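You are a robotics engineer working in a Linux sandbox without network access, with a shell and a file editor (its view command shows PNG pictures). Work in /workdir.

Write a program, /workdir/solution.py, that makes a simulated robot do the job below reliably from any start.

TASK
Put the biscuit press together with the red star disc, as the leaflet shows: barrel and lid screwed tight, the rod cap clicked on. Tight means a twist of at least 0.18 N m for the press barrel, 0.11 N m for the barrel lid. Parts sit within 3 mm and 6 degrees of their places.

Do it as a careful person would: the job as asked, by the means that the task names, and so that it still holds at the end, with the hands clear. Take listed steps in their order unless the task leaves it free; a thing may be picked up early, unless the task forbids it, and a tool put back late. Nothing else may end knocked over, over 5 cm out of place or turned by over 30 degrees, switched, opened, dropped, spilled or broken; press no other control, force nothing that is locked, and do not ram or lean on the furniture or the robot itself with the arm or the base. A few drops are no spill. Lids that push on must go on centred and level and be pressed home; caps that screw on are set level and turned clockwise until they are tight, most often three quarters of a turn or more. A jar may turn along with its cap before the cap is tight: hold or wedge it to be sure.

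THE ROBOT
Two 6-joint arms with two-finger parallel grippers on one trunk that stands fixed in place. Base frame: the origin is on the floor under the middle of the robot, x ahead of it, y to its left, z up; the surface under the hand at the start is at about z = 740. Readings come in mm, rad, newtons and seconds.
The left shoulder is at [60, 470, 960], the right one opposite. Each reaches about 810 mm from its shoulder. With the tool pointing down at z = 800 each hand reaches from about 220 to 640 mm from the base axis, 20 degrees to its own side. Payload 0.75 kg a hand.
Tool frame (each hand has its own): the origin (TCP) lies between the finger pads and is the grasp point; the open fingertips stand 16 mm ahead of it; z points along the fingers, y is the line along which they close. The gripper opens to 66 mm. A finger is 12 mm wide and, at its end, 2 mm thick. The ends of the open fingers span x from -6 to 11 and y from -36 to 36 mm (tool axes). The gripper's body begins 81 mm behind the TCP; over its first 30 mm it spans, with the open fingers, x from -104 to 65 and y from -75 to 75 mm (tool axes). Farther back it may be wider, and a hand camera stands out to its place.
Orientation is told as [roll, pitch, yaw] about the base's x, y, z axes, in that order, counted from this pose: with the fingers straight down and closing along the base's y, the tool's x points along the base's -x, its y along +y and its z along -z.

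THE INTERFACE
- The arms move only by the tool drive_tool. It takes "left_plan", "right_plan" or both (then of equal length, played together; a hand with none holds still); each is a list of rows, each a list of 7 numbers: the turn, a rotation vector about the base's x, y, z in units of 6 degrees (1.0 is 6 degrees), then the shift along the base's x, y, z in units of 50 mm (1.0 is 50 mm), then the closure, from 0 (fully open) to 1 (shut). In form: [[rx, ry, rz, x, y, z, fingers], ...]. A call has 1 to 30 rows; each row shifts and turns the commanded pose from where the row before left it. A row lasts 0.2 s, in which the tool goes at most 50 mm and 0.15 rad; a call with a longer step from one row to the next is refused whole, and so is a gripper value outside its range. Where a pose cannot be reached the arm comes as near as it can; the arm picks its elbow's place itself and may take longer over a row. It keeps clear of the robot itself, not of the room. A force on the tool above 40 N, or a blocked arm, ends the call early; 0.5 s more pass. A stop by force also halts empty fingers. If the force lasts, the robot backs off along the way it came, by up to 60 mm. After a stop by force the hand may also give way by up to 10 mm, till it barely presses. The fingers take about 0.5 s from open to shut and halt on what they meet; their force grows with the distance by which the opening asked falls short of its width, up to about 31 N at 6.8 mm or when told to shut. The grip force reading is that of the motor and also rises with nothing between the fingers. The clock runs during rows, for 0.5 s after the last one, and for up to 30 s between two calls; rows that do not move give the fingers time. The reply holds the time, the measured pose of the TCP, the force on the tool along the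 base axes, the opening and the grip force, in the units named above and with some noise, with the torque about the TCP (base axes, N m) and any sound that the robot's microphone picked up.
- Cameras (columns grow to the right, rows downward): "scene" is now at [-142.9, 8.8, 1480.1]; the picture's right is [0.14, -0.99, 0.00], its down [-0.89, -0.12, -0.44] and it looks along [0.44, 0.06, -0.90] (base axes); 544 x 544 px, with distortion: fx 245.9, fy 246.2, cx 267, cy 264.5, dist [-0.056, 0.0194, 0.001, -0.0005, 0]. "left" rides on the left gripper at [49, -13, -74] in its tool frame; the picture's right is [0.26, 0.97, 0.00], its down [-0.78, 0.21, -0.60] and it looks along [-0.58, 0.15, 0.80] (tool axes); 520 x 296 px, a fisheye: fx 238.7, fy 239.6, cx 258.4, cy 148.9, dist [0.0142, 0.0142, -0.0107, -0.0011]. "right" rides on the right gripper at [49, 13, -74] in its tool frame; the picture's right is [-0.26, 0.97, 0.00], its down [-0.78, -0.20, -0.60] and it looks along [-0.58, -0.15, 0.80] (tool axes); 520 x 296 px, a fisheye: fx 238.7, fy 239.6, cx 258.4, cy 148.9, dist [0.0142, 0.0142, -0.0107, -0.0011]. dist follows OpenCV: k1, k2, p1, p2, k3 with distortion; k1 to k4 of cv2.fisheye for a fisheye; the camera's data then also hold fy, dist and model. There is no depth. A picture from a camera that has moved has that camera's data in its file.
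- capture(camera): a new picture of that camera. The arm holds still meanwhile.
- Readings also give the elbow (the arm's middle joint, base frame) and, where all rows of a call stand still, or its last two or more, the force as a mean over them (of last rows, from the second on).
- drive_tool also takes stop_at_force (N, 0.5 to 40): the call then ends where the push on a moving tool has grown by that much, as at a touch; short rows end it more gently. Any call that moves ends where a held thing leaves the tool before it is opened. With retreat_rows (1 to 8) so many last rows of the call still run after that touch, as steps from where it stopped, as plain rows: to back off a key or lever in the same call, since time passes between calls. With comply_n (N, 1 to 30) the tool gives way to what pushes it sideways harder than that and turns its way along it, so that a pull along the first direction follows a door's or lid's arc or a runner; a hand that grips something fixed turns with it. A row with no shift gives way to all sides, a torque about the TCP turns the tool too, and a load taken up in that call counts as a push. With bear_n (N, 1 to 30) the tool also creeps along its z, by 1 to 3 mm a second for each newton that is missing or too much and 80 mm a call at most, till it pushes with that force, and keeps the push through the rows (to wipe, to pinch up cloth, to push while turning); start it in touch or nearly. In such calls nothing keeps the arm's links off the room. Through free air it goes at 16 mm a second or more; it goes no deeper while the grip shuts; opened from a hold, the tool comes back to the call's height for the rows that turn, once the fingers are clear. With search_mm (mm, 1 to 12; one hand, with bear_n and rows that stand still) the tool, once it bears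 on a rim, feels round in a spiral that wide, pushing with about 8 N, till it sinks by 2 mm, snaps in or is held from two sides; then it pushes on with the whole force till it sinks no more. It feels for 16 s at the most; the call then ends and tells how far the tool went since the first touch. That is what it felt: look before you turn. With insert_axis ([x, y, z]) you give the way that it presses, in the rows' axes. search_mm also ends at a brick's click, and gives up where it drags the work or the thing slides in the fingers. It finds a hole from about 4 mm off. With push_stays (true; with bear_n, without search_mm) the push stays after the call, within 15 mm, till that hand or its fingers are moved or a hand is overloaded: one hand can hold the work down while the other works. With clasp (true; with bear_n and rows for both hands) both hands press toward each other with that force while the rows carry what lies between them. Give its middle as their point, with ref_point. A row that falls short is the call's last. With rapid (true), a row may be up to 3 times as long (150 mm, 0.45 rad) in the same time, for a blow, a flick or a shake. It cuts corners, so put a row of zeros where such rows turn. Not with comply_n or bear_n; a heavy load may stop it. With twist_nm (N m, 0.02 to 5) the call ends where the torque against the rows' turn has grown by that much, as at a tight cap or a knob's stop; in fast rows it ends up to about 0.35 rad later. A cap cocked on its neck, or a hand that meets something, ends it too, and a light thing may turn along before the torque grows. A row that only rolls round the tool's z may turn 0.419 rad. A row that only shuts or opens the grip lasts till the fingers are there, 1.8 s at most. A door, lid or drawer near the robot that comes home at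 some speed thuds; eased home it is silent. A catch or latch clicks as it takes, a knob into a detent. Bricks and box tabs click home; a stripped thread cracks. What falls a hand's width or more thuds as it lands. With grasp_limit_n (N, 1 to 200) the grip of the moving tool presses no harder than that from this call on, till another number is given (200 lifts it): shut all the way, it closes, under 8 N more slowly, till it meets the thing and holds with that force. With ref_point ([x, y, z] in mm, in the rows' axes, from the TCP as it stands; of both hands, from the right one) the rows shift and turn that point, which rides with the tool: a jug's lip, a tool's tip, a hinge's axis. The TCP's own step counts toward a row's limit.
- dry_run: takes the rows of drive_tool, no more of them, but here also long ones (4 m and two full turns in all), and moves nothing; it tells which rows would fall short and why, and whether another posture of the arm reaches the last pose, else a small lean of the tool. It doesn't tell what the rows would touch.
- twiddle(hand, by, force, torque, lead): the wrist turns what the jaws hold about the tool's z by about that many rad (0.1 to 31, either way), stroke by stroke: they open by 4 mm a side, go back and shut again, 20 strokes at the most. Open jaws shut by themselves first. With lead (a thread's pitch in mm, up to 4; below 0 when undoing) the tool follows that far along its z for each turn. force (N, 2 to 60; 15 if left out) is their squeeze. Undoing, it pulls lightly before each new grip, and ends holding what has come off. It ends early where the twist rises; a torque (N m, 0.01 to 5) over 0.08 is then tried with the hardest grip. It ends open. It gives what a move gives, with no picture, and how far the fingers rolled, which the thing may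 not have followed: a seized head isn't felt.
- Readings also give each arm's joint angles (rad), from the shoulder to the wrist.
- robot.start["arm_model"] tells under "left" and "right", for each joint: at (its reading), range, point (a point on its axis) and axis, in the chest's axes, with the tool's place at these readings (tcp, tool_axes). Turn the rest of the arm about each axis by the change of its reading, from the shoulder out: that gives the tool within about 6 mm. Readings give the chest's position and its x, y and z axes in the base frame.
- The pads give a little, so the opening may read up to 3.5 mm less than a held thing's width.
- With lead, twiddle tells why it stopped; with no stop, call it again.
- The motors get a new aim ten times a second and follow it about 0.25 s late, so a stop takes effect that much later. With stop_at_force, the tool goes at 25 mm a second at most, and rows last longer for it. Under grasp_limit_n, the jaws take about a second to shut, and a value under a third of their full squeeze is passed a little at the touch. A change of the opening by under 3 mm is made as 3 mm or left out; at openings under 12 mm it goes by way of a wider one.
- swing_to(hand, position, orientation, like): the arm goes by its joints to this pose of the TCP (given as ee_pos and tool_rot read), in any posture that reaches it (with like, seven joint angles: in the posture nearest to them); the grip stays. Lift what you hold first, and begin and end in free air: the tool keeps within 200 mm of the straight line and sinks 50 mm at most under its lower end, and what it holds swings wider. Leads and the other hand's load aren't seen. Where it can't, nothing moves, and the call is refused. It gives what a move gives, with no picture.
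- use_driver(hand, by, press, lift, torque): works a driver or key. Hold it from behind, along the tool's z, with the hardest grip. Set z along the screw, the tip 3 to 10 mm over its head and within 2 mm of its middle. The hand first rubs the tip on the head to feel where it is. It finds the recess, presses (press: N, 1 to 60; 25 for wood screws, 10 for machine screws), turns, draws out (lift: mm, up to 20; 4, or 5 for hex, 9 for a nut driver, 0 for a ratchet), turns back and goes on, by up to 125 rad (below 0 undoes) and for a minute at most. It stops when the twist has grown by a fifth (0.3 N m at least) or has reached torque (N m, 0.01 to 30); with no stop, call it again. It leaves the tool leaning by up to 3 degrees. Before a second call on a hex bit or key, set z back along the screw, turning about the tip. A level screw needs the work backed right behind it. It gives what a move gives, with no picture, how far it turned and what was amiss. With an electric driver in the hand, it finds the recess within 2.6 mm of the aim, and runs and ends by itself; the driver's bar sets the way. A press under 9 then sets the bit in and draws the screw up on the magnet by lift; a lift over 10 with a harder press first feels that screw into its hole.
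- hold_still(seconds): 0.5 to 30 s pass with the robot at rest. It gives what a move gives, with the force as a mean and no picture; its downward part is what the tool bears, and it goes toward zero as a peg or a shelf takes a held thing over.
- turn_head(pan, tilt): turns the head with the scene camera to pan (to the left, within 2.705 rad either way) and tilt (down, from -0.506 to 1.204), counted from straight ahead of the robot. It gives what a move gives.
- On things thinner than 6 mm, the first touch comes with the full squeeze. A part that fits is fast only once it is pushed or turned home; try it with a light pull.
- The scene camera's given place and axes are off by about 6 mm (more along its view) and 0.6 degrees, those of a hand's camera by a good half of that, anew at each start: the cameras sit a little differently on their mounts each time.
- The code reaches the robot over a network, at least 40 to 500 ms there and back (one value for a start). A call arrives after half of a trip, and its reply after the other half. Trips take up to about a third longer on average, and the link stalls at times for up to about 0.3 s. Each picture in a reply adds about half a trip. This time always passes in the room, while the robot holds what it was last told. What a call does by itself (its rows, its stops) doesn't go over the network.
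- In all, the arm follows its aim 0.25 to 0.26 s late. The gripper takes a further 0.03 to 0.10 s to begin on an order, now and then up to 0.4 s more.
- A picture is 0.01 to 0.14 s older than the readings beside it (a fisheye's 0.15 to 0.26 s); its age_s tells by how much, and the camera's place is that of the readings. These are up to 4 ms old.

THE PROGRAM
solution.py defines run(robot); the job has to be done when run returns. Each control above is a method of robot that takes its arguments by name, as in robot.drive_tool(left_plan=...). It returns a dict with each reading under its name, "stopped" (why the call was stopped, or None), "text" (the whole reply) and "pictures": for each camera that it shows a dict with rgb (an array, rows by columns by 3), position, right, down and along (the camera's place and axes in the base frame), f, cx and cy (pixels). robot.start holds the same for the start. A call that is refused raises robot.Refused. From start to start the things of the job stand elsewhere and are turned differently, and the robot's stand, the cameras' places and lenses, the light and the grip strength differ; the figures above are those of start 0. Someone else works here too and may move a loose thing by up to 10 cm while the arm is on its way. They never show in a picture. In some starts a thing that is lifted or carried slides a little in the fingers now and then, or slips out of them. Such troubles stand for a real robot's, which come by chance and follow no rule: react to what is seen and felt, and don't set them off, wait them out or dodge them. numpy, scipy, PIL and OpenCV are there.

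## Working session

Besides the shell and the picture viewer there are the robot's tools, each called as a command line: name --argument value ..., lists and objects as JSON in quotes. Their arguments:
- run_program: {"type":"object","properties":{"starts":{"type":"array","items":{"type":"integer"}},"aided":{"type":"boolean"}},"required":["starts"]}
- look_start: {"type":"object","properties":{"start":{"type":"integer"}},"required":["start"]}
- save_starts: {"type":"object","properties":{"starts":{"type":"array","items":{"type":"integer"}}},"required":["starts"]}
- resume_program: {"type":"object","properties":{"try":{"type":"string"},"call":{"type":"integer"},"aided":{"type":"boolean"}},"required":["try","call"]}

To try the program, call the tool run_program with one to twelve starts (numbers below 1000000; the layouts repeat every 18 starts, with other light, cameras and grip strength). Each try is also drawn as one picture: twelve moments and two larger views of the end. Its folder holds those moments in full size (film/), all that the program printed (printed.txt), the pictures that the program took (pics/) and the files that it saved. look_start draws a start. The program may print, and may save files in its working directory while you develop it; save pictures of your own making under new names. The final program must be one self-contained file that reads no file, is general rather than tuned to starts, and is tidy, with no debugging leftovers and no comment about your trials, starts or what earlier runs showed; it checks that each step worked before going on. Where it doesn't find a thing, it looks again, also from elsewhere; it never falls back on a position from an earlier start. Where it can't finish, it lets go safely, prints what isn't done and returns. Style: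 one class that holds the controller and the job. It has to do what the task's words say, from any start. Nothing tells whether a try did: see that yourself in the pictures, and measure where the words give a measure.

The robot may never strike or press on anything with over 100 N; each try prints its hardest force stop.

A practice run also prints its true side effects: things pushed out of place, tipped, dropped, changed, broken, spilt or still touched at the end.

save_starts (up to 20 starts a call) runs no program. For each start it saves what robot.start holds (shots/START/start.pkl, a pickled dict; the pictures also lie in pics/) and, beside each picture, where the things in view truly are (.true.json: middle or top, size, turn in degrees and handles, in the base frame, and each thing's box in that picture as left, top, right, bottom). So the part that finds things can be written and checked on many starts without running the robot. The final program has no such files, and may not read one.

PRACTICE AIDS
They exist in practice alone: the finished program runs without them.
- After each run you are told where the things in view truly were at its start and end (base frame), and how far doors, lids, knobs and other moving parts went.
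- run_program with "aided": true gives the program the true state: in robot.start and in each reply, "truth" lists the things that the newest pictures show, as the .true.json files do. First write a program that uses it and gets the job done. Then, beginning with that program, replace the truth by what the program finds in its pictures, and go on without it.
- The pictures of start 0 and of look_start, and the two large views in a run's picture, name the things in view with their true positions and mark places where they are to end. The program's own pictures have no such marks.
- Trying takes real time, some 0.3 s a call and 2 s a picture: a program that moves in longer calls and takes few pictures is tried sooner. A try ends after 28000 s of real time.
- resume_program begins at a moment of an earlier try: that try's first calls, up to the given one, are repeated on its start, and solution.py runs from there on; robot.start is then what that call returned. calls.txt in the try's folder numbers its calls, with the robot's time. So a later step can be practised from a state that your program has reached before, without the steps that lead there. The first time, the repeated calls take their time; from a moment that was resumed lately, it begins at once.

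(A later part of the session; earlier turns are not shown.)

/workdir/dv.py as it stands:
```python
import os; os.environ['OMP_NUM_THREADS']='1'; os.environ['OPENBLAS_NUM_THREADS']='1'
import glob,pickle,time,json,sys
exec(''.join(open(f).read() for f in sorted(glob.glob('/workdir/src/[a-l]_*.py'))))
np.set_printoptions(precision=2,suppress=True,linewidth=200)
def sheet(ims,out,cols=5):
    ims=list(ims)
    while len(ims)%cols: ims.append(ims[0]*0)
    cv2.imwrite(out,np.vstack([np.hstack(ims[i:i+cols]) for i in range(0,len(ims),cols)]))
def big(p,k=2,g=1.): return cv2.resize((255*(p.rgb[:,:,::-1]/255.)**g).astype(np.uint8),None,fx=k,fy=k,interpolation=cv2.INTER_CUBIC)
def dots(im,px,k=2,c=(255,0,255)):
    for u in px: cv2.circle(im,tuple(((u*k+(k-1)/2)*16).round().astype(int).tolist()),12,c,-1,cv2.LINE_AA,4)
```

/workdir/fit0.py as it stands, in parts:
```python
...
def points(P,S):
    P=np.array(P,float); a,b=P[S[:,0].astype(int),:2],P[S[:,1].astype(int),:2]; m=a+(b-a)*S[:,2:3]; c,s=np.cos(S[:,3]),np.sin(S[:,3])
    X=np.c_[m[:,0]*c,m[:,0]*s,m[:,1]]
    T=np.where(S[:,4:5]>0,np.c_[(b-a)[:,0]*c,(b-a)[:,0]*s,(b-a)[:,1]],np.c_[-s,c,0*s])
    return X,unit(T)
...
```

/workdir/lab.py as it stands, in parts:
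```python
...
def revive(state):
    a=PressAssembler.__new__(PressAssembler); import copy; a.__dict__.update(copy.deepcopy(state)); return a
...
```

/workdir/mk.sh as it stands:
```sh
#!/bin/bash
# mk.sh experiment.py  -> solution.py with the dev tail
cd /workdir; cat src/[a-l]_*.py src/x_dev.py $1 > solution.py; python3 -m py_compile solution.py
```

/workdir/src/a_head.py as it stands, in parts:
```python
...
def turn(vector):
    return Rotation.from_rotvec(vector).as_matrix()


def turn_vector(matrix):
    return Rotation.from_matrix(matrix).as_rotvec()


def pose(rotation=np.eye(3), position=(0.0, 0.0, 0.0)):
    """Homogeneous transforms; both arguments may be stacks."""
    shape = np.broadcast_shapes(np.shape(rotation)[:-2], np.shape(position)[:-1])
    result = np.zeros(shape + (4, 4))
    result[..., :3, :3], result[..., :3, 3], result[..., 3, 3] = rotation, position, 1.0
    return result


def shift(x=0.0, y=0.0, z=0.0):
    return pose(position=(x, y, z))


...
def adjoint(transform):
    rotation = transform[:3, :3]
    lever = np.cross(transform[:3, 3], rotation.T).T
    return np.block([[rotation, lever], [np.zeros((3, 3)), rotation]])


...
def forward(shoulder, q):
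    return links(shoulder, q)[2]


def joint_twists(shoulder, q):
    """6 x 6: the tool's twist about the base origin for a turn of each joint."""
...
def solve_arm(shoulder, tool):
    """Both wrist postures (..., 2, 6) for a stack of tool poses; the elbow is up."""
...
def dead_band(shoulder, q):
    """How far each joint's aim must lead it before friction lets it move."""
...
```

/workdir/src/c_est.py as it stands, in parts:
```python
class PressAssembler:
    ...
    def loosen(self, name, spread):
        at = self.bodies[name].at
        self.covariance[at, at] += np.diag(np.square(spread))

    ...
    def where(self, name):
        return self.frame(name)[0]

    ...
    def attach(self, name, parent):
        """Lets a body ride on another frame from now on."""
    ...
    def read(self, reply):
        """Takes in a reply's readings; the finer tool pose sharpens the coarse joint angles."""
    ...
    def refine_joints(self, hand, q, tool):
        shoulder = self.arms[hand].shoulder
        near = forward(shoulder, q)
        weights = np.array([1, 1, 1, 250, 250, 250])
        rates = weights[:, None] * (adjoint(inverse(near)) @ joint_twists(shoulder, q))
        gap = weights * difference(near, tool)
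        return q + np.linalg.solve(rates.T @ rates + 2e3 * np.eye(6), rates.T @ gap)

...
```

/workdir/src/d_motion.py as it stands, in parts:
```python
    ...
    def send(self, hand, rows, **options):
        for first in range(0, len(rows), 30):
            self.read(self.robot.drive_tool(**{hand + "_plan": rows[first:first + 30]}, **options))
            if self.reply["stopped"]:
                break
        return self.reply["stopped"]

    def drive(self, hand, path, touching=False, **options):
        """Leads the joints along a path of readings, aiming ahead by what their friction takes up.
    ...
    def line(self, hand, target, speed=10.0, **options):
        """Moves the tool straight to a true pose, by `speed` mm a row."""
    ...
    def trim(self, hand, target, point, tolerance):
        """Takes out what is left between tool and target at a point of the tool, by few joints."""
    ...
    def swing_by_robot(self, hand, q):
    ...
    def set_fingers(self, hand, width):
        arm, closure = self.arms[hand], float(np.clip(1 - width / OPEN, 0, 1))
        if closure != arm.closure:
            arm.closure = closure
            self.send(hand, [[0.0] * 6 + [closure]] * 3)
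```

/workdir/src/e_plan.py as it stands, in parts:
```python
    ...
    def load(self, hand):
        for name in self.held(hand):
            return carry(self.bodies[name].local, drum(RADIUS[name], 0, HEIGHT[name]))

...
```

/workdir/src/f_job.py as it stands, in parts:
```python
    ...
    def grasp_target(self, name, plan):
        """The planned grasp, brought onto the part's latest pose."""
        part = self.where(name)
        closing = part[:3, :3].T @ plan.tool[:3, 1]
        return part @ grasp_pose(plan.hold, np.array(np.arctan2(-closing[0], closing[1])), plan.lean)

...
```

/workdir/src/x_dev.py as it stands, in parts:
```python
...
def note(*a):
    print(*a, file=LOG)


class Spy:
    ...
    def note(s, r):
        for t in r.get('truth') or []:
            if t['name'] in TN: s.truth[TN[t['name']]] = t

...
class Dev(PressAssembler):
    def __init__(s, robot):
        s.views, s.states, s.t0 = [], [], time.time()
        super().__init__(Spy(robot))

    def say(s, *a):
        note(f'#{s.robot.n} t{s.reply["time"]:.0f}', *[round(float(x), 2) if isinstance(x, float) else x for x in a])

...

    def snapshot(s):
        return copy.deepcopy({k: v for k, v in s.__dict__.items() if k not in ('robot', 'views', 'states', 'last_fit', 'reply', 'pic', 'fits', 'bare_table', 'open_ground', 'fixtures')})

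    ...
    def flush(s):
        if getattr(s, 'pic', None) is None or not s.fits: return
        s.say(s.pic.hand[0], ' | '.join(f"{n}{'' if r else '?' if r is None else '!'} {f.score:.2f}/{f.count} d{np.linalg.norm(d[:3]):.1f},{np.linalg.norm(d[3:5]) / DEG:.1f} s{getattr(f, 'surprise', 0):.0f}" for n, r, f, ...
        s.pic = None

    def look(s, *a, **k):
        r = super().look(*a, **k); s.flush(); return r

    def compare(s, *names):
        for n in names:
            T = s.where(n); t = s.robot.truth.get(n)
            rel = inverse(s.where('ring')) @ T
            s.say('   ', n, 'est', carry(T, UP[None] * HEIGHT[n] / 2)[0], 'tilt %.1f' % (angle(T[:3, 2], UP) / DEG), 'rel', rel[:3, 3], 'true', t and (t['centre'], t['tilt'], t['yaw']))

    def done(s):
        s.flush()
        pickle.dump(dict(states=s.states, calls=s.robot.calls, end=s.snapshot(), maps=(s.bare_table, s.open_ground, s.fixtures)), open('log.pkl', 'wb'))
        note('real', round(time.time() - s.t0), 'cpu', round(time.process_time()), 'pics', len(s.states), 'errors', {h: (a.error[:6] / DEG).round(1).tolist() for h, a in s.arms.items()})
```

View /workdir/v/m.png

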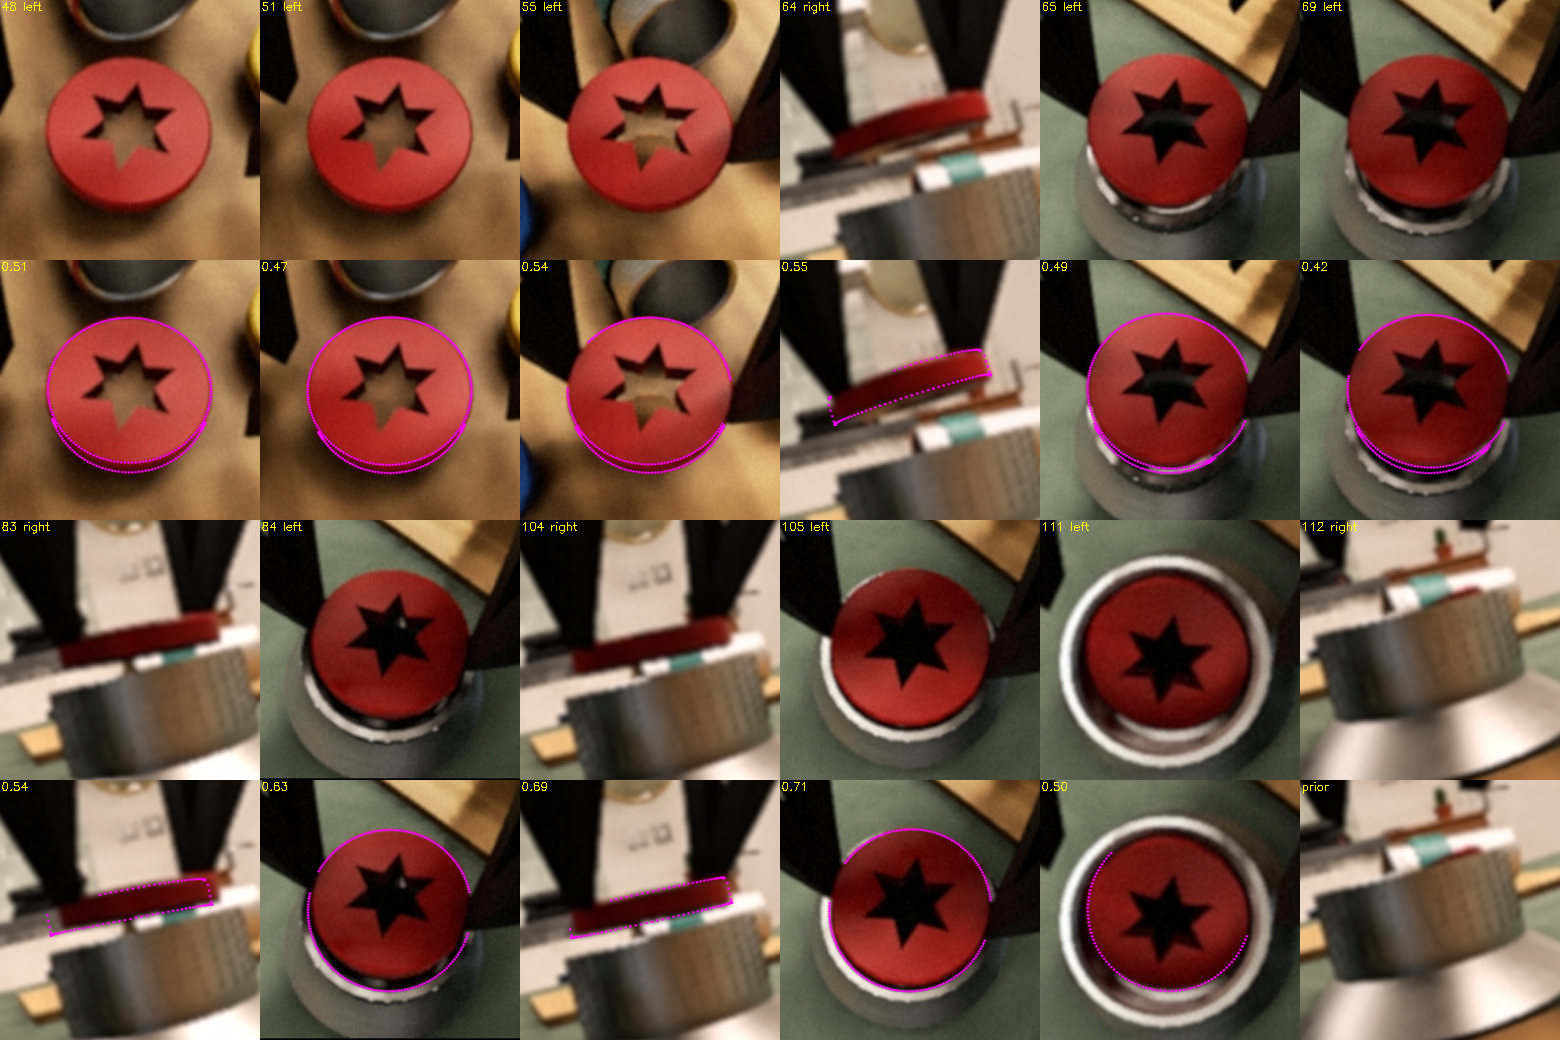

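```bash
cd /workdir; python3 - <<'E'
s=open('src/x_dev.py').read()
s=s.replace('''    def done(s):''','''    def checkpoint(s, tag):
        s.flush(); s.say('CHECKPOINT', tag); s.points[tag] = (s.robot.n, s.snapshot())

    @classmethod
    def resume(cls, robot, folder, tag=None, n=None):
        s = cls.__new__(cls); L = pickle.load(open(f'/workdir/runs/{folder}/log.pkl', 'rb'))
        s.views, s.states, s.t0, s.points = [], [], time.time(), {}
        k, state = L['points'][tag] if tag else (n, L['end'])
        s.__dict__.update(state); s.t0 = time.time(); s.robot = Spy(robot); s.robot.n = k
        s.bare_table, s.open_ground, s.fixtures = L['maps']; s.read(robot.start)
        return s

    def done(s):''')
s=s.replace("s.views, s.states, s.t0 = [], [], time.time()\n        super()","s.views, s.states, s.t0, s.points = [], [], time.time(), {}\n        super()")
s=s.replace("not in ('robot', 'views',","not in ('robot', 'points', 'views',")
s=s.replace("end=s.snapshot(),","end=s.snapshot(), points=s.points,")
s=s.replace("    def snapshot(s):","""    def true(s, *names):
        return [(n, t['centre'], t['tilt'], t['yaw']) for n in names for t in [s.robot.truth.get(n)] if t]

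    def snapshot(s):""")
open('src/x_dev.py','w').write(s)
E
cat > e4.py <<'E'


def run(robot):
    a = Dev.resume(robot, '011_start39', n=234)
    h = 'right'; arm = a.arms[h]
    np.set_printoptions(precision=2)
    def goto(aim, rows=3):
        p, q = forward(arm.shoulder, np.array([arm.aim, aim]))
        a.send(h, [[*(turn_vector(q[:3, :3] @ p[:3, :3].T) / (6 * DEG)).tolist(), *((q - p)[:3, 3] / 50).tolist(), arm.closure]] + [[0.0] * 6 + [arm.closure]] * rows)
        arm.aim = aim
    def jac():
        return adjoint(shift(*-forward(arm.shoulder, arm.q)[:3, 3])) @ joint_twists(arm.shoulder, arm.q)
    def tau():
        return jac().T @ np.r_[np.array(a.reply[h + '_ft_force']) * 1e-3, a.reply[h + '_ft_torque']]
    try:
        arm.closure = 0.0
        a.attach('barrel', 'ring'); a.bodies['barrel'].local = shift(z=28)
        a.swing_by_robot(h, arm.q + [0, -0.06, 0.02, 0, 0.04, 0])
        a.line(h, shift(z=20) @ a.where(h))
        a.drive(h, np.linspace(arm.q, np.r_[arm.q[:5], -1.5], 30)[1:])
        a.line(h, shift(z=-5) @ a.where(h))
        a.loosen('ring', [8, 8, 1, DEG, DEG, 0])
        a.look(h, ['barrel', 'ring'], 3); a.look(h, ['barrel', 'ring']); a.compare('ring', 'barrel')
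        mid = arm.aim.copy(); band = dead_band(arm.shoulder, arm.q); a.say('band', band * 1e3, 'bias', arm.bias * 1e3)
        for j in range(6):
            out = []
            for s in (1, -1, 1, -1):
                aim = mid.copy(); aim[j] += s * max(0.7 * band[j], 0.004); goto(aim, 12); out.append(((arm.aim - arm.q)[j], tau()[j]))
            out = np.array(out); a.say('joint', j, out[:, 0] * 1e3, out[:, 1], 'K', np.polyfit(*out.T, 1)[0])
        goto(mid)
        hold = Record(radius=23.2, height=86, point=np.array([1.5, 0, 15]))
        plan = Record(tool=a.where(h), hold=hold, lean=np.array(0.0))
        a.line(h, a.grasp_target('barrel', plan)); a.look(h, ['barrel', 'ring'])
        a.trim(h, a.grasp_target('barrel', plan), hold.point, 0.6)
        a.set_fingers(h, 0)
        K = np.array([100, 300, 300, 30, 60, 15.0])
        q0 = arm.q.copy()
        for F in (0, 5, 10, 15, 20, 25, 30):
            aim = q0 + arm.bias + jac()[2] * -F * 1e-3 / K
            goto(aim, 6)
            a.say('press', F, a.reply[h + '_ee_pos'], a.reply[h + '_ft_force'], 'w', arm.width, 'dq', (arm.q - q0) * 1e3, 'e', (arm.aim - arm.q - arm.bias) * 1e3, 'tau', tau(), a.true('barrel'))
            if a.reply[h + '_ft_force'][2] > 28: break
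        for i in range(5):
            goto(arm.aim + [0, 0, 0, 0, 0, 0.12], 3)
            a.say('turn', a.reply[h + '_ee_pos'], a.reply[h + '_ft_force'], 'e', (arm.aim - arm.q - arm.bias) * 1e3, a.reply[h + '_ft_torque'][2], a.true('barrel', 'ring'))
        a.look(h, ['barrel'])
    except Exception:
        note(traceback.format_exc())
    a.done()
E
./mk.sh e4.py
```

```text
(no output)
```

resume_program --try "013_start39" --call 234 --aided true

```text
start 39: the program ran to its end; ended at 765 s after 56 calls; force stops 0; side effects: press barrel is still touched; picture: runs/015_start39/film.png
truly, at the start (base frame, mm): biscuit press foot ring middle [360.0, -16.0, 760.0], turned -42.0 degrees; red star disc middle [289.0, 249.0, 760.0], turned -87.0 degrees; piston middle [397.0, 174.0, 767.0], turned 94.0 degrees; plunger rod middle [413.0, -266.0, 827.0], turned -87.0 degrees; wooden palm grip middle [467.0, -305.0, 760.0], turned -109.0 degrees; press barrel middle [483.0, 379.0, 765.0], turned -79.0 degrees; barrel lid middle [459.0, -153.0, 758.0], turned 4.0 degrees; rod cap middle [381.0, -150.0, 756.0], turned 159.0 degrees; yellow round disc middle [293.0, 184.0, 760.0], turned -87.0 degrees; parts board middle [355.0, -214.0, 759.0], turned -87.0 degrees; parts board middle [349.0, 253.0, 748.0], turned -87.0 degrees; leaflet middle [610.0, 20.0, 873.0], turned -90.0 degrees; blue flower disc middle [286.0, 314.0, 760.0], turned -87.0 degrees
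truly, at the end (base frame, mm): biscuit press foot ring middle [262.0, -20.0, 760.0], turned 152.0 degrees; piston middle [397.0, 174.0, 767.0], turned 94.0 degrees; wooden palm grip middle [467.0, -305.0, 760.0], turned -109.0 degrees; press barrel middle [262.0, -20.0, 818.0], turned 43.0 degrees; barrel lid middle [459.0, -153.0, 758.0], turned 4.0 degrees; rod cap middle [381.0, -150.0, 756.0], turned 159.0 degrees; yellow round disc middle [293.0, 184.0, 760.0], turned -87.0 degrees; parts board middle [355.0, -214.0, 759.0], turned -87.0 degrees; blue flower disc middle [286.0, 314.0, 760.0], turned -87.0 degrees; parts board middle [349.0, 253.0, 748.0], turned -87.0 degrees; leaflet middle [610.0, 20.0, 873.0], turned -90.0 degrees
```

```bash
cd /workdir; cat runs/015_start39/log.txt | cut -c1-330
```

```text
#240 t650 r barrel 0.51/486 d9.5,1.3 s2 | ring 0.69/273 d3.1,0.6 s2
#241 t650 r barrel 0.50/464 d0.6,0.8 s17 | ring 0.70/273 d0.9,0.3 s1
#241 t650     ring est [274.17 -13.57 760.28] tilt 0.9 rel [0. 0. 0.] true ([264.0, -18.0, 760.0], 0, -175.0)
#241 t650     barrel est [274.21 -13.67 817.36] tilt 0.9 rel [ 0.79 -0.13 27.08] true ([264.0, -18.0, 818.0], 0, 78.0)
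#241 t650 band [ 2.   23.51 10.    4.    6.    2.  ] bias [ -1.5  -33.23  -8.02   1.78  -0.49  -3.21]
#245 t663 joint 0 [ 0.94 -2.68  3.02 -2.81] [-0.26 -0.02 -0.03  0.13] K -29.07
#249 t676 joint 1 [-12.59 -44.46 -11.9  -43.78] [ 0.17  0.69 -0.05  0.22] K -12.59
#253 t688 joint 2 [  7.9   -5.63   0.77 -11.45] [-0.63  0.75 -0.98  0.27] K -68.91
#257 t701 joint 3 [ 4.56 -0.18  7.75 -1.29] [-0.08  0.13  0.03  0.03] K -9.18
#261 t714 joint 4 [ 1.98 -5.95  1.22 -5.62] [ 0.05  0.05 -0.42  0.35] K -47.46
#265 t727 joint 5 [ 1.03 -7.33  0.5  -7.49] [-0.01  0.    0.02  0.03] K -1.75
#268 t730 r barrel 0.49/530 d2.0,1.1 s7 | ring 0.71/307 d1.9,0.1 s9
#278 t746 press 0 [269.3, -25.5, 868.8] [0.1, 1.2, 0.3] w 44.8 dq [ 0.02 -0.14 -0.11 -0.02  0.23  0.03] e [-0.02  0.14  0.11  0.02 -0.23 -0.03] tau [ 0.21 -0.24 -0.42  0.09 -0.21 -0.  ] [('barrel', [265.0, -17.0, 818.0], 0, 78.0)]
#279 t748 press 5 [269.2, -25.7, 868.7] [0.1, 0.9, -1.0] w 44.8 dq [ 0.08 -0.03  0.08 -0.11  0.99 -1.82] e [-0.08  8.23  4.46  0.48 -1.73  1.82] tau [ 0.15  0.31 -0.09  0.   -0.28 -0.01] [('barrel', [264.0, -18.0, 818.0], 0, 78.0)]
#280 t750 press 10 [269.1, -25.8, 868.7] [0.7, 1.8, 7.8] w 44.8 dq [ 0.2  -0.61  1.1  -0.16  0.43 -1.69] e [-0.2  16.98  7.96  0.91 -1.95  1.69] tau [ 0.07 -3.88 -2.58  0.05 -0.19 -0.  ] [('barrel', [264.0, -18.0, 818.0], 0, 78.0)]
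#281 t752 press 15 [269.3, -26.0, 868.6] [1.4, 2.6, 7.7] w 44.5 dq [-0.19 -4.17  7.64 -0.61 -7.52 -6.95] e [ 0.19 28.73  5.96  1.74  5.24  6.95] tau [ 0.01 -4.12 -3.07 -0.1  -0.6  -0.09] [('barrel', [264.0, -18.0, 818.0], 0, 78.0)]
#282 t754 press 20 [269.4, -25.8, 868.9] [1.6, 3.5, 10.6] w 44.5 dq [-0.17 -3.95  6.2  -0.65 -6.42 -6.87] e [ 0.17 36.69 11.97  2.2   3.72  6.87] tau [ 0.11 -5.58 -4.09 -0.08 -0.71 -0.09] [('barrel', [264.0, -18.0, 818.0], 0, 78.0)]
#283 t756 press 25 [269.4, -26.0, 868.7] [2.0, 2.0, 10.5] w 44.5 dq [ 0.38 -4.21  7.4  -2.55 -7.23 -3.68] e [-0.38 45.15 15.33  4.49  3.86  3.68] tau [-0.42 -5.59 -3.86 -0.28 -0.64 -0.05] [('barrel', [264.0, -18.0, 818.0], 0, 77.0)]
#284 t758 press 30 [269.5, -26.1, 868.7] [2.0, 3.1, 16.3] w 44.4 dq [ 0.13 -4.35  7.65 -2.63 -7.32 -3.86] e [-0.13 53.46 19.61  5.29  3.27  3.86] tau [-0.13 -8.48 -5.71 -0.21 -0.74 -0.11] [('barrel', [264.0, -18.0, 818.0], 0, 77.0)]
#285 t760 turn [269.0, -27.3, 868.2] [2.5, 2.9, 19.3] e [ 1.23 52.19 19.86  2.06 -3.06 25.31] 0.35 [('barrel', [264.0, -19.0, 818.0], 0, 71.0), ('ring', [264.0, -19.0, 760.0], 0, 179.0)]
#286 t761 turn [268.6, -28.1, 867.1] [1.7, 1.3, 18.0] e [ 1.27 52.51 15.36  1.78 -0.72 14.23] 0.27 [('barrel', [263.0, -20.0, 818.0], 0, 63.0), ('ring', [263.0, -20.0, 760.0], 0, 171.0)]
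#287 t762 turn [268.1, -28.2, 866.6] [1.4, 1.6, 18.5] e [ 0.42 51.49 15.27  1.84 -1.77 18.27] 0.24 [('barrel', [263.0, -20.0, 818.0], 0, 57.0), ('ring', [263.0, -20.0, 760.0], 0, 165.0)]
#288 t764 turn [267.8, -27.7, 866.5] [1.1, -0.1, 16.4] e [-1.   51.43 15.11  2.96  0.25 20.48] 0.31 [('barrel', [262.0, -20.0, 818.0], 0, 50.0), ('ring', [262.0, -20.0, 760.0], 0, 158.0)]
#289 t765 turn [268.0, -27.5, 866.5] [0.1, 0.3, 17.7] e [-0.85 50.93 15.99  3.07  0.47 20.58] 0.31 [('barrel', [262.0, -20.0, 818.0], 0, 43.0), ('ring', [262.0, -20.0, 760.0], 0, 152.0)]
#290 t765 r barrel 0.42/450 d3.7,1.1 s8
real 153 cpu 2 pics 4 errors {'left': [-0.9, 0.1, 0.2, 4.0, -2.1, 4.0], 'right': [0.0, 0.1, -0.3, 0.7, -2.9, 0.9]}
```

```bash
cd /workdir; cat > trims.py <<'E'
exec(open('lab.py').read().split("if __name__")[0])
np.set_printoptions(precision=1,suppress=True,linewidth=200,formatter={'float':'{:5.1f}'.format})
d=glob.glob('runs/*'+sys.argv[1]+'*')[-1]; lo,hi=map(int,sys.argv[2].split('-'))
L=pickle.load(open(d+'/log.pkl','rb')); a=revive(L['end']); cmd={}; last={}
for n,k,kw,r in L['calls']:
    if k=='swing_to':
        cmd[kw['hand']]=pose(Rotation.from_euler('xyz',kw['orientation']).as_matrix()@TOOL_DOWN,kw['position'])
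    if k!='drive_tool': continue
    for h in HANDS:
        if h+'_plan' not in kw: continue
        arm=a.arms[h]; q=np.delete(r[h+'_joint angles'],2)*arm.signs
        tool=pose(Rotation.from_euler('xyz',r[h+'_tool_rot']).as_matrix()@TOOL_DOWN,r[h+'_ee_pos'])
        q=a.refine_joints(h,q,tool); aims=[]
        for row in kw[h+'_plan']:
            cmd[h]=pose(turn(np.array(row[:3])*6*DEG)@cmd[h][:3,:3],cmd[h][:3,3]+50*np.array(row[3:6]))
            both=solve_arm(arm.shoulder,cmd[h]); both+=2*np.pi*np.round((q-both)/2/np.pi); aims.append(both[np.abs(both-q).sum(1).argmin()])
        if lo<=n<=hi and h in last and len(aims)>2:
            q0,a0=last[h]
            print(n,h[0],len(aims),'want',(aims[-1]-a0)*1e3,'got',(q-q0)*1e3,'lag',(aims[-2]-q)[[1,2,4]]*1e3,'dp',(forward(arm.shoulder,q)-forward(arm.shoulder,q0))[:3,3])
        last[h]=(q,aims[-1])
E
python3 trims.py 011_start39 64-93;python3 trims.py 011_start41 55-74
```

```text
64 l 6 want [ 17.4 -26.6  51.9 -17.3 -63.3  25.6] got [ 20.2 -31.8  62.3 -20.1 -73.8  34.5] lag [-49.8  -1.3  -1.9] dp [  6.1   4.0  -0.3]
65 l 5 want [  0.0  -0.0   0.0  -4.9  -1.8   0.0] got [  0.4  -0.2  -6.2  -7.0   3.4   1.6] lag [-25.4  -5.2  -7.1] dp [ -0.3  -1.8   1.9]
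66 l 5 want [  0.4  -0.2  -0.0   1.1   5.1   1.6] got [ -0.4   0.5  -1.2   1.4  12.3   2.2] lag [-25.8  -4.0  -2.3] dp [ -1.0   1.9   0.0]
67 l 5 want [ -0.4   0.5  -1.2   1.0  -5.7   0.4] got [  0.5  -0.6   0.9   6.6 -12.2  -1.0] lag [-25.5  -4.9  -7.7] dp [  2.3  -1.3   0.0]
68 l 5 want [  0.5  -0.6   0.9  -7.1   5.6  -1.0] got [  0.8   0.3  -0.4 -12.5   6.1  -0.6] lag [-25.4  -5.6   3.7] dp [ -2.1   0.1   0.1]
71 l 6 want [  4.0  11.5   5.3  -4.1 -13.7   4.5] got [  3.1  14.8  10.4  -1.4 -17.6   0.3] lag [ -5.0   0.2  -4.4] dp [  0.4   2.5 -10.3]
72 l 5 want [  0.0  -3.9   0.0  -2.7  -3.4   4.7] got [ -0.6 -10.0   2.0  -6.7  -5.8  12.0] lag [-47.3 -11.8  -2.0] dp [ -0.4  -2.4   4.7]
73 l 5 want [  0.1   5.1   2.0   4.0   0.0  -7.6] got [ -0.4   3.2   0.2   6.4   4.5 -11.8] lag [  2.9 -11.9  -0.4] dp [  0.1   1.7  -1.8]
74 l 5 want [ -0.0   0.0   0.2   1.0  -3.3  -0.0] got [  0.9   0.4  -0.6  -0.2  -8.3   3.5] lag [-21.7  -9.3  -1.4] dp [  1.3  -1.4  -0.0]
75 l 5 want [  0.9   0.4  -0.6  -1.5   5.7   0.0] got [  0.2  -0.2  -1.3  -2.2  15.2  -0.7] lag [-21.5  -7.9   1.1] dp [ -1.5   2.1   0.4]
76 l 5 want [  0.2  -0.2  -1.3   0.0  -7.2  -0.7] got [  1.0   0.8  -1.7  -0.1  -9.7   3.6] lag [-21.8  -6.8  -8.4] dp [  1.6  -1.9   0.1]
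77 l 5 want [  1.0   0.8  -1.7  -2.4   4.7   0.0] got [  0.2   0.1  -0.8   2.3   4.6 -10.2] lag [-22.2  -7.2   3.6] dp [  0.1   0.8   0.1]
78 l 5 want [  0.2   0.1  -0.8  -5.0   1.2  -2.0] got [  0.2  -0.5   0.6  -6.1  -0.2   1.2] lag [-20.8  -9.5   5.0] dp [ -0.9  -0.4   0.2]
81 l 5 want [ -3.6   3.1   2.9  10.2  -5.9  -8.1] got [ -1.7  12.8  -2.9   8.6  -3.9  -5.6] lag [ -6.3  -7.5  -9.1] dp [  0.5   0.6  -5.9]
82 l 5 want [ -2.0  -6.6   0.0   1.7   4.4  -3.2] got [ -1.2 -10.7   0.4   1.7   7.5  -4.7] lag [-50.6  -4.9  -0.1] dp [ -0.4  -0.1   5.3]
85 l 5 want [ -0.2   2.4   8.0  -2.2 -20.5   1.0] got [ -0.9   6.2   9.7  -0.3 -23.3   0.8] lag [ -6.0   3.4  -9.4] dp [ -0.1  -0.5  -5.7]
86 l 5 want [  0.0   0.0   0.0  -0.0  -3.8   0.0] got [  0.6   0.6   1.0  -3.1  -8.3   2.7] lag [-30.8  -7.6  -4.9] dp [  0.4  -1.2  -0.5]
87 l 5 want [  0.6  -3.4   1.0   1.2   5.6  -2.6] got [  0.3  -8.3   0.4   4.0   9.7  -7.6] lag [-50.0  -8.0   3.0] dp [  0.3   1.1   4.0]
88 l 5 want [  0.3   4.1   0.4  -2.9  -4.6   5.1] got [ -0.9   7.3   0.4  -4.9  -9.2   4.3] lag [ -5.0  -7.4  -4.4] dp [ -0.8  -1.1  -3.7]
89 l 5 want [ -0.9  -0.0   0.4   4.2   1.3  -0.0] got [ -0.4  -0.1  -1.6   8.9   8.4  -0.4] lag [-29.0  -5.4   0.5] dp [  0.6   1.6   0.3]
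90 l 5 want [ -0.4  -0.1  -1.6  -3.6  -4.5  -0.4] got [ -0.8  -0.1   0.3  -4.4 -10.5   0.1] lag [-28.9  -5.4  -5.4] dp [ -0.1  -2.3   0.1]
91 l 5 want [ -0.8  -0.1   0.3   3.2   5.6   0.1] got [  0.1  -0.8   0.5  -0.8  12.5   1.8] lag [-28.2  -7.4  -0.3] dp [ -1.3   2.2   0.2]
92 l 5 want [  0.1  -0.8   0.5   3.6  -7.1   1.8] got [  0.1   0.2  -0.6   5.4 -15.4  -1.9] lag [-28.5  -6.5  -4.0] dp [  2.4  -2.4   0.1]
93 l 5 want [  0.1   0.2  -0.6  -1.8   9.1  -1.9] got [ -0.3  -0.0  -0.6  -2.0  15.0  -2.1] lag [-29.3  -5.4   2.1] dp [ -1.8   2.2   0.1]
55 l 6 want [ -1.2   7.7   3.7  -1.8 -25.8   0.9] got [ -0.8   9.0  11.1  -5.9 -29.9   1.7] lag [ -7.8   3.9  -9.6] dp [ -1.0  -1.7  -7.8]
56 l 5 want [  0.4   0.0  -0.0   2.9  -8.3   0.9] got [ -0.0  -0.4  -1.9   4.7 -12.8  -3.0] lag [-32.2  -4.7  -4.9] dp [  2.1  -2.6   1.0]
57 l 5 want [ -0.0  -0.4  -1.9  -1.6   7.8  -0.0] got [ -0.1  -0.3  -0.1  -5.2  12.6   1.0] lag [-31.9  -4.5   2.3] dp [ -1.9   1.8  -0.0]
58 l 5 want [ -0.1  -0.3  -0.1   3.9  -4.4   1.1] got [ -0.9  -0.2  -3.7   9.0  -9.2   1.5] lag [-32.1  -2.7  -4.9] dp [  2.3  -2.3   1.4]
59 l 5 want [ -0.9  -0.2  -3.8  -2.9  10.7   0.9] got [  0.8   1.1  -2.1  -6.2  18.4   0.8] lag [-33.5  -0.8  -0.6] dp [ -1.9   2.6  -0.3]
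60 l 5 want [  0.8   1.1  -2.1   1.3  -5.4   0.9] got [ -0.9  -2.1  -0.2   4.8  -9.9   2.3] lag [-31.6  -4.3  -8.0] dp [  1.3  -2.0   1.4]
61 l 5 want [ -0.9  -0.0  -0.2  -1.2   6.6   1.1] got [  0.3   0.7  -2.8  -8.1  10.7   2.4] lag [-31.2  -3.6  -0.1] dp [ -1.7   0.7   0.2]
62 l 5 want [  0.3   0.7  -2.8   6.1   0.0   0.9] got [ -0.2  -1.0  -0.6  11.7  -5.8  -1.7] lag [-30.2  -3.3  -0.3] dp [  2.4  -0.5   0.9]
63 l 5 want [ -0.2  -1.0  -0.6  -5.0   7.0  -1.7] got [  0.5   0.4  -5.7  -6.1  13.7   0.2] lag [-29.8  -0.4  -1.0] dp [ -1.1   0.6   1.2]
66 l 8 want [  2.6  10.9  21.2  -4.7 -49.7   4.7] got [ -0.7  15.3  26.5  -4.8 -53.1   2.2] lag [-10.4   4.2  -9.7] dp [ -1.5  -0.5 -15.3]
67 l 5 want [  0.0   0.0  -0.0   7.5   0.0   0.0] got [  0.3   1.5  -3.5   9.3  -2.2  -1.2] lag [-36.8  -2.7  -1.4] dp [  2.2  -0.5   0.3]
68 l 5 want [  0.3   1.5   0.0  -2.5   4.4  -1.2] got [  0.3  -1.6   2.4  -7.9   0.6   5.9] lag [-35.1  -5.1   8.4] dp [ -1.4   0.1   0.1]
69 l 5 want [  0.3  -1.6   2.4   4.5   3.6   0.0] got [  0.7  -0.4   0.2   8.2   5.7  -0.6] lag [-33.2  -5.3   6.4] dp [  1.2   1.8   0.2]
70 l 5 want [  0.7  -0.4   0.2  -5.5  -2.0  -0.6] got [ -0.6   0.1  -1.4  -7.7  -3.8  -6.2] lag [-34.9  -1.4  -3.9] dp [ -1.0  -1.8   0.3]
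71 l 5 want [ -0.6   0.1  -1.4   3.8   3.9  -1.4] got [ -0.2  -1.3   1.5   9.9   9.2  -1.1] lag [-34.0  -2.8   2.9] dp [  0.6   2.6   0.3]
72 l 5 want [ -0.2  -1.3   1.5  -5.6  -6.5  -0.6] got [  0.6   0.1  -1.0 -12.9 -10.2   5.9] lag [-34.0  -3.2  -5.5] dp [ -0.8  -2.9   0.2]
73 l 5 want [  0.6   0.1  -1.0   5.6   5.1   0.0] got [  0.2  -1.0   4.4  10.2   5.8  -2.0] lag [-34.4  -6.2   5.9] dp [  0.7   3.0  -0.7]
74 l 5 want [  0.2  -1.0  -0.0  -5.2  -6.8   0.0] got [  0.2  -0.6  -0.8  -3.7  -6.6  -5.7] lag [-33.6  -6.4  -6.4] dp [  0.2  -1.7   0.6]
```

```bash
cd /workdir; cat > trims2.py <<'E'
exec(open('lab.py').read().split("if __name__")[0])
np.set_printoptions(precision=1,suppress=True,linewidth=200,formatter={'float':'{:5.1f}'.format})
R=[[] for _ in range(6)]; S=[[] for _ in range(6)]
for d in sorted(sum([glob.glob('runs/'+x+'_start*') for x in sys.argv[1:]],[])):
  L=pickle.load(open(d+'/log.pkl','rb')); a=revive(L['end']); cmd={}; last={}; prev={}
  for n,k,kw,r in L['calls']:
    if k=='swing_to':
        cmd[kw['hand']]=pose(Rotation.from_euler('xyz',kw['orientation']).as_matrix()@TOOL_DOWN,kw['position']); last.pop(kw['hand'],0)
    if k!='drive_tool': continue
    if 'bear_n' in kw or r['stopped']: break
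    for h in HANDS:
        if h+'_plan' not in kw or h not in cmd: continue
        arm=a.arms[h]; q=np.delete(r[h+'_joint angles'],2)*arm.signs
        tool=pose(Rotation.from_euler('xyz',r[h+'_tool_rot']).as_matrix()@TOOL_DOWN,r[h+'_ee_pos'])
        q=a.refine_joints(h,q,tool); aims=[]
        for row in kw[h+'_plan']:
            cmd[h]=pose(turn(np.array(row[:3])*6*DEG)@cmd[h][:3,:3],cmd[h][:3,3]+50*np.array(row[3:6]))
            both=solve_arm(arm.shoulder,cmd[h]); both+=2*np.pi*np.round((q-both)/2/np.pi); aims.append(both[np.abs(both-q).sum(1).argmin()])
        if h in last and len(aims)>3:
            q0,a0=last[h]; dq=q-q0; lead=aims[-2]-aims[-1]; band=dead_band(arm.shoulder,q)
            for j in range(6):
                if abs(lead[j])>0.7*band[j] and dq[j]*lead[j]>0 and abs(dq[j])>1.5e-3:
                    cur=(q,np.sign(dq[j]),(aims[-2]-q)[j],abs(dq[j]))
                    p=prev.get((h,j))
                    if p and np.abs(p[0]-q)[:5].max()<0.12:
                        (R if p[1]!=cur[1] else S)[j].append(((cur[2]-p[2])*cur[1]/(2 if p[1]!=cur[1] else 1),band[j],cur[3],p[3]))
                    prev[h,j]=cur
        last[h]=(q,aims[-1])
for j in range(6):
    r=np.array(R[j])*1e3; s=np.array(S[j])*1e3
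    if len(r)<3: continue
    sm=np.maximum(r[:,2],r[:,3])<14
    print(j,len(r),'band model %.1f eff %.1f sd %.1f | small %d: %.1f sd %.1f'%(r[:,1].mean(),np.median(r[:,0]),(r[:,0]-r[:,1]).std(),sm.sum(),np.median(r[sm,0]),r[sm,0].std()),'| same way',len(s),s[:,0].std() if len(s) else 0)
    if j==1: print(np.polyfit(r[:,1],r[:,0],1))
E
python3 trims2.py 010 011
```

```text
0 29 band model 2.0 eff 2.1 sd 1.4 | small 14: 1.5 sd 0.9 | same way 41 2.0416513149350535
1 58 band model 23.3 eff 21.7 sd 2.5 | small 7: 22.3 sd 1.0 | same way 71 12.448025942260664
[  0.6   6.5]
2 51 band model 10.0 eff 7.0 sd 2.2 | small 5: 4.8 sd 1.5 | same way 43 11.891956694473562
3 142 band model 4.0 eff 2.9 sd 2.2 | small 84: 2.9 sd 1.2 | same way 69 4.853282146426948
4 184 band model 6.0 eff 4.1 sd 1.9 | small 78: 4.4 sd 1.5 | same way 93 4.728625069935814
5 57 band model 2.0 eff 2.2 sd 2.6 | small 21: 1.7 sd 1.5 | same way 54 4.73845773614071
```

```bash
cd /workdir; cat > calls.py <<'E'
import pickle,sys,glob
d=glob.glob('runs/*'+sys.argv[1]+'*')[-1]; lo,hi=map(int,sys.argv[2].split('-')); L=pickle.load(open(d+'/log.pkl','rb')) if 0 else None
exec(open('dv.py').read())
L=pickle.load(open(d+'/log.pkl','rb'))
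for n,k,kw,r in L['calls']:
    if lo<=n<=hi and k!='capture':
        h=kw.get('hand') or ('left' if 'left_plan' in kw else 'right')
        T={TN.get(t['name']):t for t in r.get('truth') or []}
        print(n,k[:5],h[0],r[h+'_ee_pos'],r[h+'_ft_force'],r[h+'_ft_torque'][2],'w',r[h+'_width'],r[h+'_grasp_force'],*[f"{x} {[int(v) for v in T[x]['centre']]} {T[x]['tilt']}" for x in sys.argv[3:] if x in T])
E
cat dv.py; python3 calls.py 011_start39 97-103 disc ring;python3 calls.py 011_start41 74-80 disc ring; python3 calls.py 011_start48 100-111 disc ring; python3 calls.py 011_start41 121-128 barrel ring; python3 - <<'E'
import pickle,sys
sys.path.insert(0,'/workdir')
exec(open('/workdir/dv.py').read())
L=pickle.load(open('/workdir/runs/011_start39/log.pkl','rb'))
for n,k,kw,r in L['calls']:
    if n==100:
        for t in r['truth']: print(t)
E
```

```text
import os; os.environ['OMP_NUM_THREADS']='1'; os.environ['OPENBLAS_NUM_THREADS']='1'
import glob,pickle,time,json,sys
exec(''.join(open(f).read() for f in sorted(glob.glob('/workdir/src/[a-l]_*.py'))))
np.set_printoptions(precision=2,suppress=True,linewidth=200)
def sheet(ims,out,cols=5):
    ims=list(ims)
    while len(ims)%cols: ims.append(ims[0]*0)
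    cv2.imwrite(out,np.vstack([np.hstack(ims[i:i+cols]) for i in range(0,len(ims),cols)]))
def big(p,k=2,g=1.): return cv2.resize((255*(p.rgb[:,:,::-1]/255.)**g).astype(np.uint8),None,fx=k,fy=k,interpolation=cv2.INTER_CUBIC)
def dots(im,px,k=2,c=(255,0,255)):
    for u in px: cv2.circle(im,tuple(((u*k+(k-1)/2)*16).round().astype(int).tolist()),12,c,-1,cv2.LINE_AA,4)
{'name': 'biscuit press foot ring', 'centre': [271.0, -3.0, 760.0], 'size': [84.0, 84.0, 40.0], 'yaw': 3.0, 'tilt': 0, 'foot_top_z': [740.0, 780.0]}
{'name': 'red star disc', 'centre': [270.0, -2.0, 781.0], 'size': [46.0, 46.0, 8.0], 'yaw': -132.0, 'tilt': 2, 'foot_top_z': [776.0, 786.0]}
{'name': 'piston', 'centre': [397.0, 174.0, 767.0], 'size': [40.0, 40.0, 38.0], 'yaw': 94.0, 'tilt': 0, 'foot_top_z': [748.0, 786.0]}
{'name': 'plunger rod', 'centre': [413.0, -266.0, 827.0], 'size': [10.0, 10.0, 159.0], 'yaw': -87.0, 'tilt': 0, 'foot_top_z': [748.0, 907.0]}
{'name': 'wooden palm grip', 'centre': [467.0, -305.0, 760.0], 'size': [46.0, 46.0, 24.0], 'yaw': -109.0, 'tilt': 0, 'foot_top_z': [748.0, 772.0]}
{'name': 'press barrel', 'centre': [483.0, 379.0, 765.0], 'size': [51.0, 51.0, 100.0], 'yaw': -79.0, 'tilt': 90, 'foot_top_z': [740.0, 791.0]}
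{'name': 'barrel lid', 'centre': [459.0, -153.0, 758.0], 'size': [55.0, 55.0, 20.0], 'yaw': 4.0, 'tilt': 0, 'foot_top_z': [748.0, 768.0]}
{'name': 'rod cap', 'centre': [381.0, -150.0, 756.0], 'size': [20.0, 20.0, 16.0], 'yaw': 159.0, 'tilt': 0, 'foot_top_z': [748.0, 764.0]}
{'name': 'parts board', 'centre': [355.0, -214.0, 759.0], 'size': [210.0, 220.0, 38.0], 'yaw': -87.0, 'tilt': 0, 'foot_top_z': [740.0, 778.0]}
{'name': 'yellow round disc', 'centre': [293.0, 184.0, 760.0], 'size': [46.0, 46.0, 8.0], 'yaw': -87.0, 'tilt': 0, 'foot_top_z': [756.0, 764.0]}
{'name': 'parts board', 'centre': [349.0, 253.0, 748.0], 'size': [210.0, 220.0, 16.0], 'yaw': -87.0, 'tilt': 0, 'foot_top_z': [740.0, 756.0]}
{'name': 'blue flower disc', 'centre': [286.0, 314.0, 760.0], 'size': [46.0, 46.0, 8.0], 'yaw': -87.0, 'tilt': 0, 'foot_top_z': [756.0, 764.0]}
{'name': 'leaflet', 'centre': [610.0, 20.0, 873.0], 'size': [420.0, 193.0, 265.0], 'yaw': -90.0, 'tilt': 0, 'foot_top_z': [740.0, 1005.0]}Traceback (most recent call last):
  File "/workdir/calls.py", line 8, in <module>
    T={TN.get(t['name']):t for t in r.get('truth') or []}
       ^^
NameError: name 'TN' is not defined
Traceback (most recent call last):
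  File "/workdir/calls.py", line 8, in <module>
    T={TN.get(t['name']):t for t in r.get('truth') or []}
       ^^
NameError: name 'TN' is not defined
Traceback (most recent call last):
  File "/workdir/calls.py", line 8, in <module>
    T={TN.get(t['name']):t for t in r.get('truth') or []}
       ^^
NameError: name 'TN' is not defined
Traceback (most recent call last):
  File "/workdir/calls.py", line 8, in <module>
    T={TN.get(t['name']):t for t in r.get('truth') or []}
       ^^
NameError: name 'TN' is not defined
```

```bash
cd /workdir; grep '^TN' src/x_dev.py >> dv.py; python3 calls.py 011_start39 97-103 disc ring;python3 calls.py 011_start41 74-80 disc ring; python3 calls.py 011_start48 100-111 disc ring; python3 calls.py 011_start41 121-128 barrel ring
```

```text
97 drive l [273.5, 2.0, 806.0] [-0.5, 0.7, -1.2] 0.02 w 43.4 31.1 disc [270, -2, 787] 4 ring [271, -3, 760] 0
100 drive l [273.5, 2.6, 799.7] [-0.9, 2.7, 5.9] -0.01 w 43.4 30.9 disc [270, -2, 781] 2 ring [271, -3, 760] 0
101 drive l [273.6, 2.5, 799.6] [-1.5, 3.5, 6.2] -0.05 w 49.4 0.3 disc [271, -2, 764] 0 ring [270, -3, 760] 0
102 drive l [273.6, 2.5, 826.9] [0.9, -2.6, 0.2] -0.01 w 49.4 0.1 disc [271, -2, 764] 0 ring [270, -3, 760] 0
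74 drive l [309.3, -11.8, 802.8] [1.5, -1.6, -0.7] 0.02 w 43.2 22.0 disc [311, -1, 785] 3 ring [310, 0, 760] 0
77 drive l [309.3, -12.6, 798.5] [0.6, -0.4, 3.9] 0.03 w 43.2 21.5 disc [311, -2, 781] 3 ring [310, 0, 760] 0
78 drive l [308.6, -12.1, 797.2] [-0.3, -0.2, 0.4] 0.01 w 49.1 0.0 disc [311, -1, 764] 0 ring [310, 0, 760] 0
79 drive l [309.8, -13.1, 827.2] [0.8, -3.4, 0.7] 0.01 w 49.1 0.1 disc [311, -1, 764] 0 ring [310, 0, 760] 0
100 drive l [300.9, 1.9, 806.7] [-0.5, 1.5, -0.4] 0.0 w 44.2 21.6 disc [297, 9, 789] 2 ring [297, 8, 760] 0
101 drive l [301.1, 0.7, 807.2] [0.1, -1.6, -1.3] 0.02 w 44.2 22.1 disc [298, 7, 790] 2 ring [297, 8, 760] 0
102 drive l [300.9, 1.4, 809.2] [-2.5, 3.2, -0.2] 0.0 w 44.2 22.0 disc [297, 8, 792] 2 ring [297, 8, 760] 0
103 drive l [300.8, 0.9, 805.3] [-1.1, 2.2, -0.4] -0.01 w 44.2 21.8 disc [297, 7, 788] 2 ring [297, 8, 760] 0
106 drive l [302.0, 0.2, 803.7] [1.9, -3.1, -0.6] -0.03 w 44.2 21.9 disc [299, 8, 787] 5 ring [297, 8, 760] 0
107 drive l [300.7, -1.6, 803.9] [2.8, -3.8, -0.4] -0.03 w 44.2 22.1 disc [298, 7, 787] 8 ring [297, 8, 760] 0
108 drive l [301.5, -3.2, 797.3] [-1.1, 4.3, 7.2] -0.03 w 44.2 22.6 disc [299, 5, 781] 9 ring [298, 7, 760] 0
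109 drive l [301.8, -4.4, 797.5] [-3.2, 8.0, 5.7] -0.03 w 50.2 0.0 disc [298, 4, 770] 24 ring [297, 6, 760] 0
110 drive l [303.6, -10.2, 811.9] [4.3, -6.2, 0.5] 0.02 w 50.2 0.0 disc [298, 4, 770] 24 ring [297, 6, 760] 0
121 drive l [285.4, -5.8, 856.7] [0.8, 0.6, -0.8] 0.0 w 50.4 22.6 barrel [309, -2, 834] 1 ring [310, 0, 760] 0
124 drive l [289.1, -13.8, 852.2] [-2.9, 6.8, 13.2] -0.07 w 50.4 21.5 barrel [313, -10, 830] 1 ring [311, -6, 760] 0
126 drive l [287.8, -11.9, 840.7] [-1.2, 0.3, 2.0] 0.0 w 60.5 0.6 barrel [273, 57, 792] 176 ring [312, -6, 760] 0
127 drive l [276.5, 25.7, 864.0] [-0.9, 0.0, -1.4] -0.02 w 60.5 0.1
```

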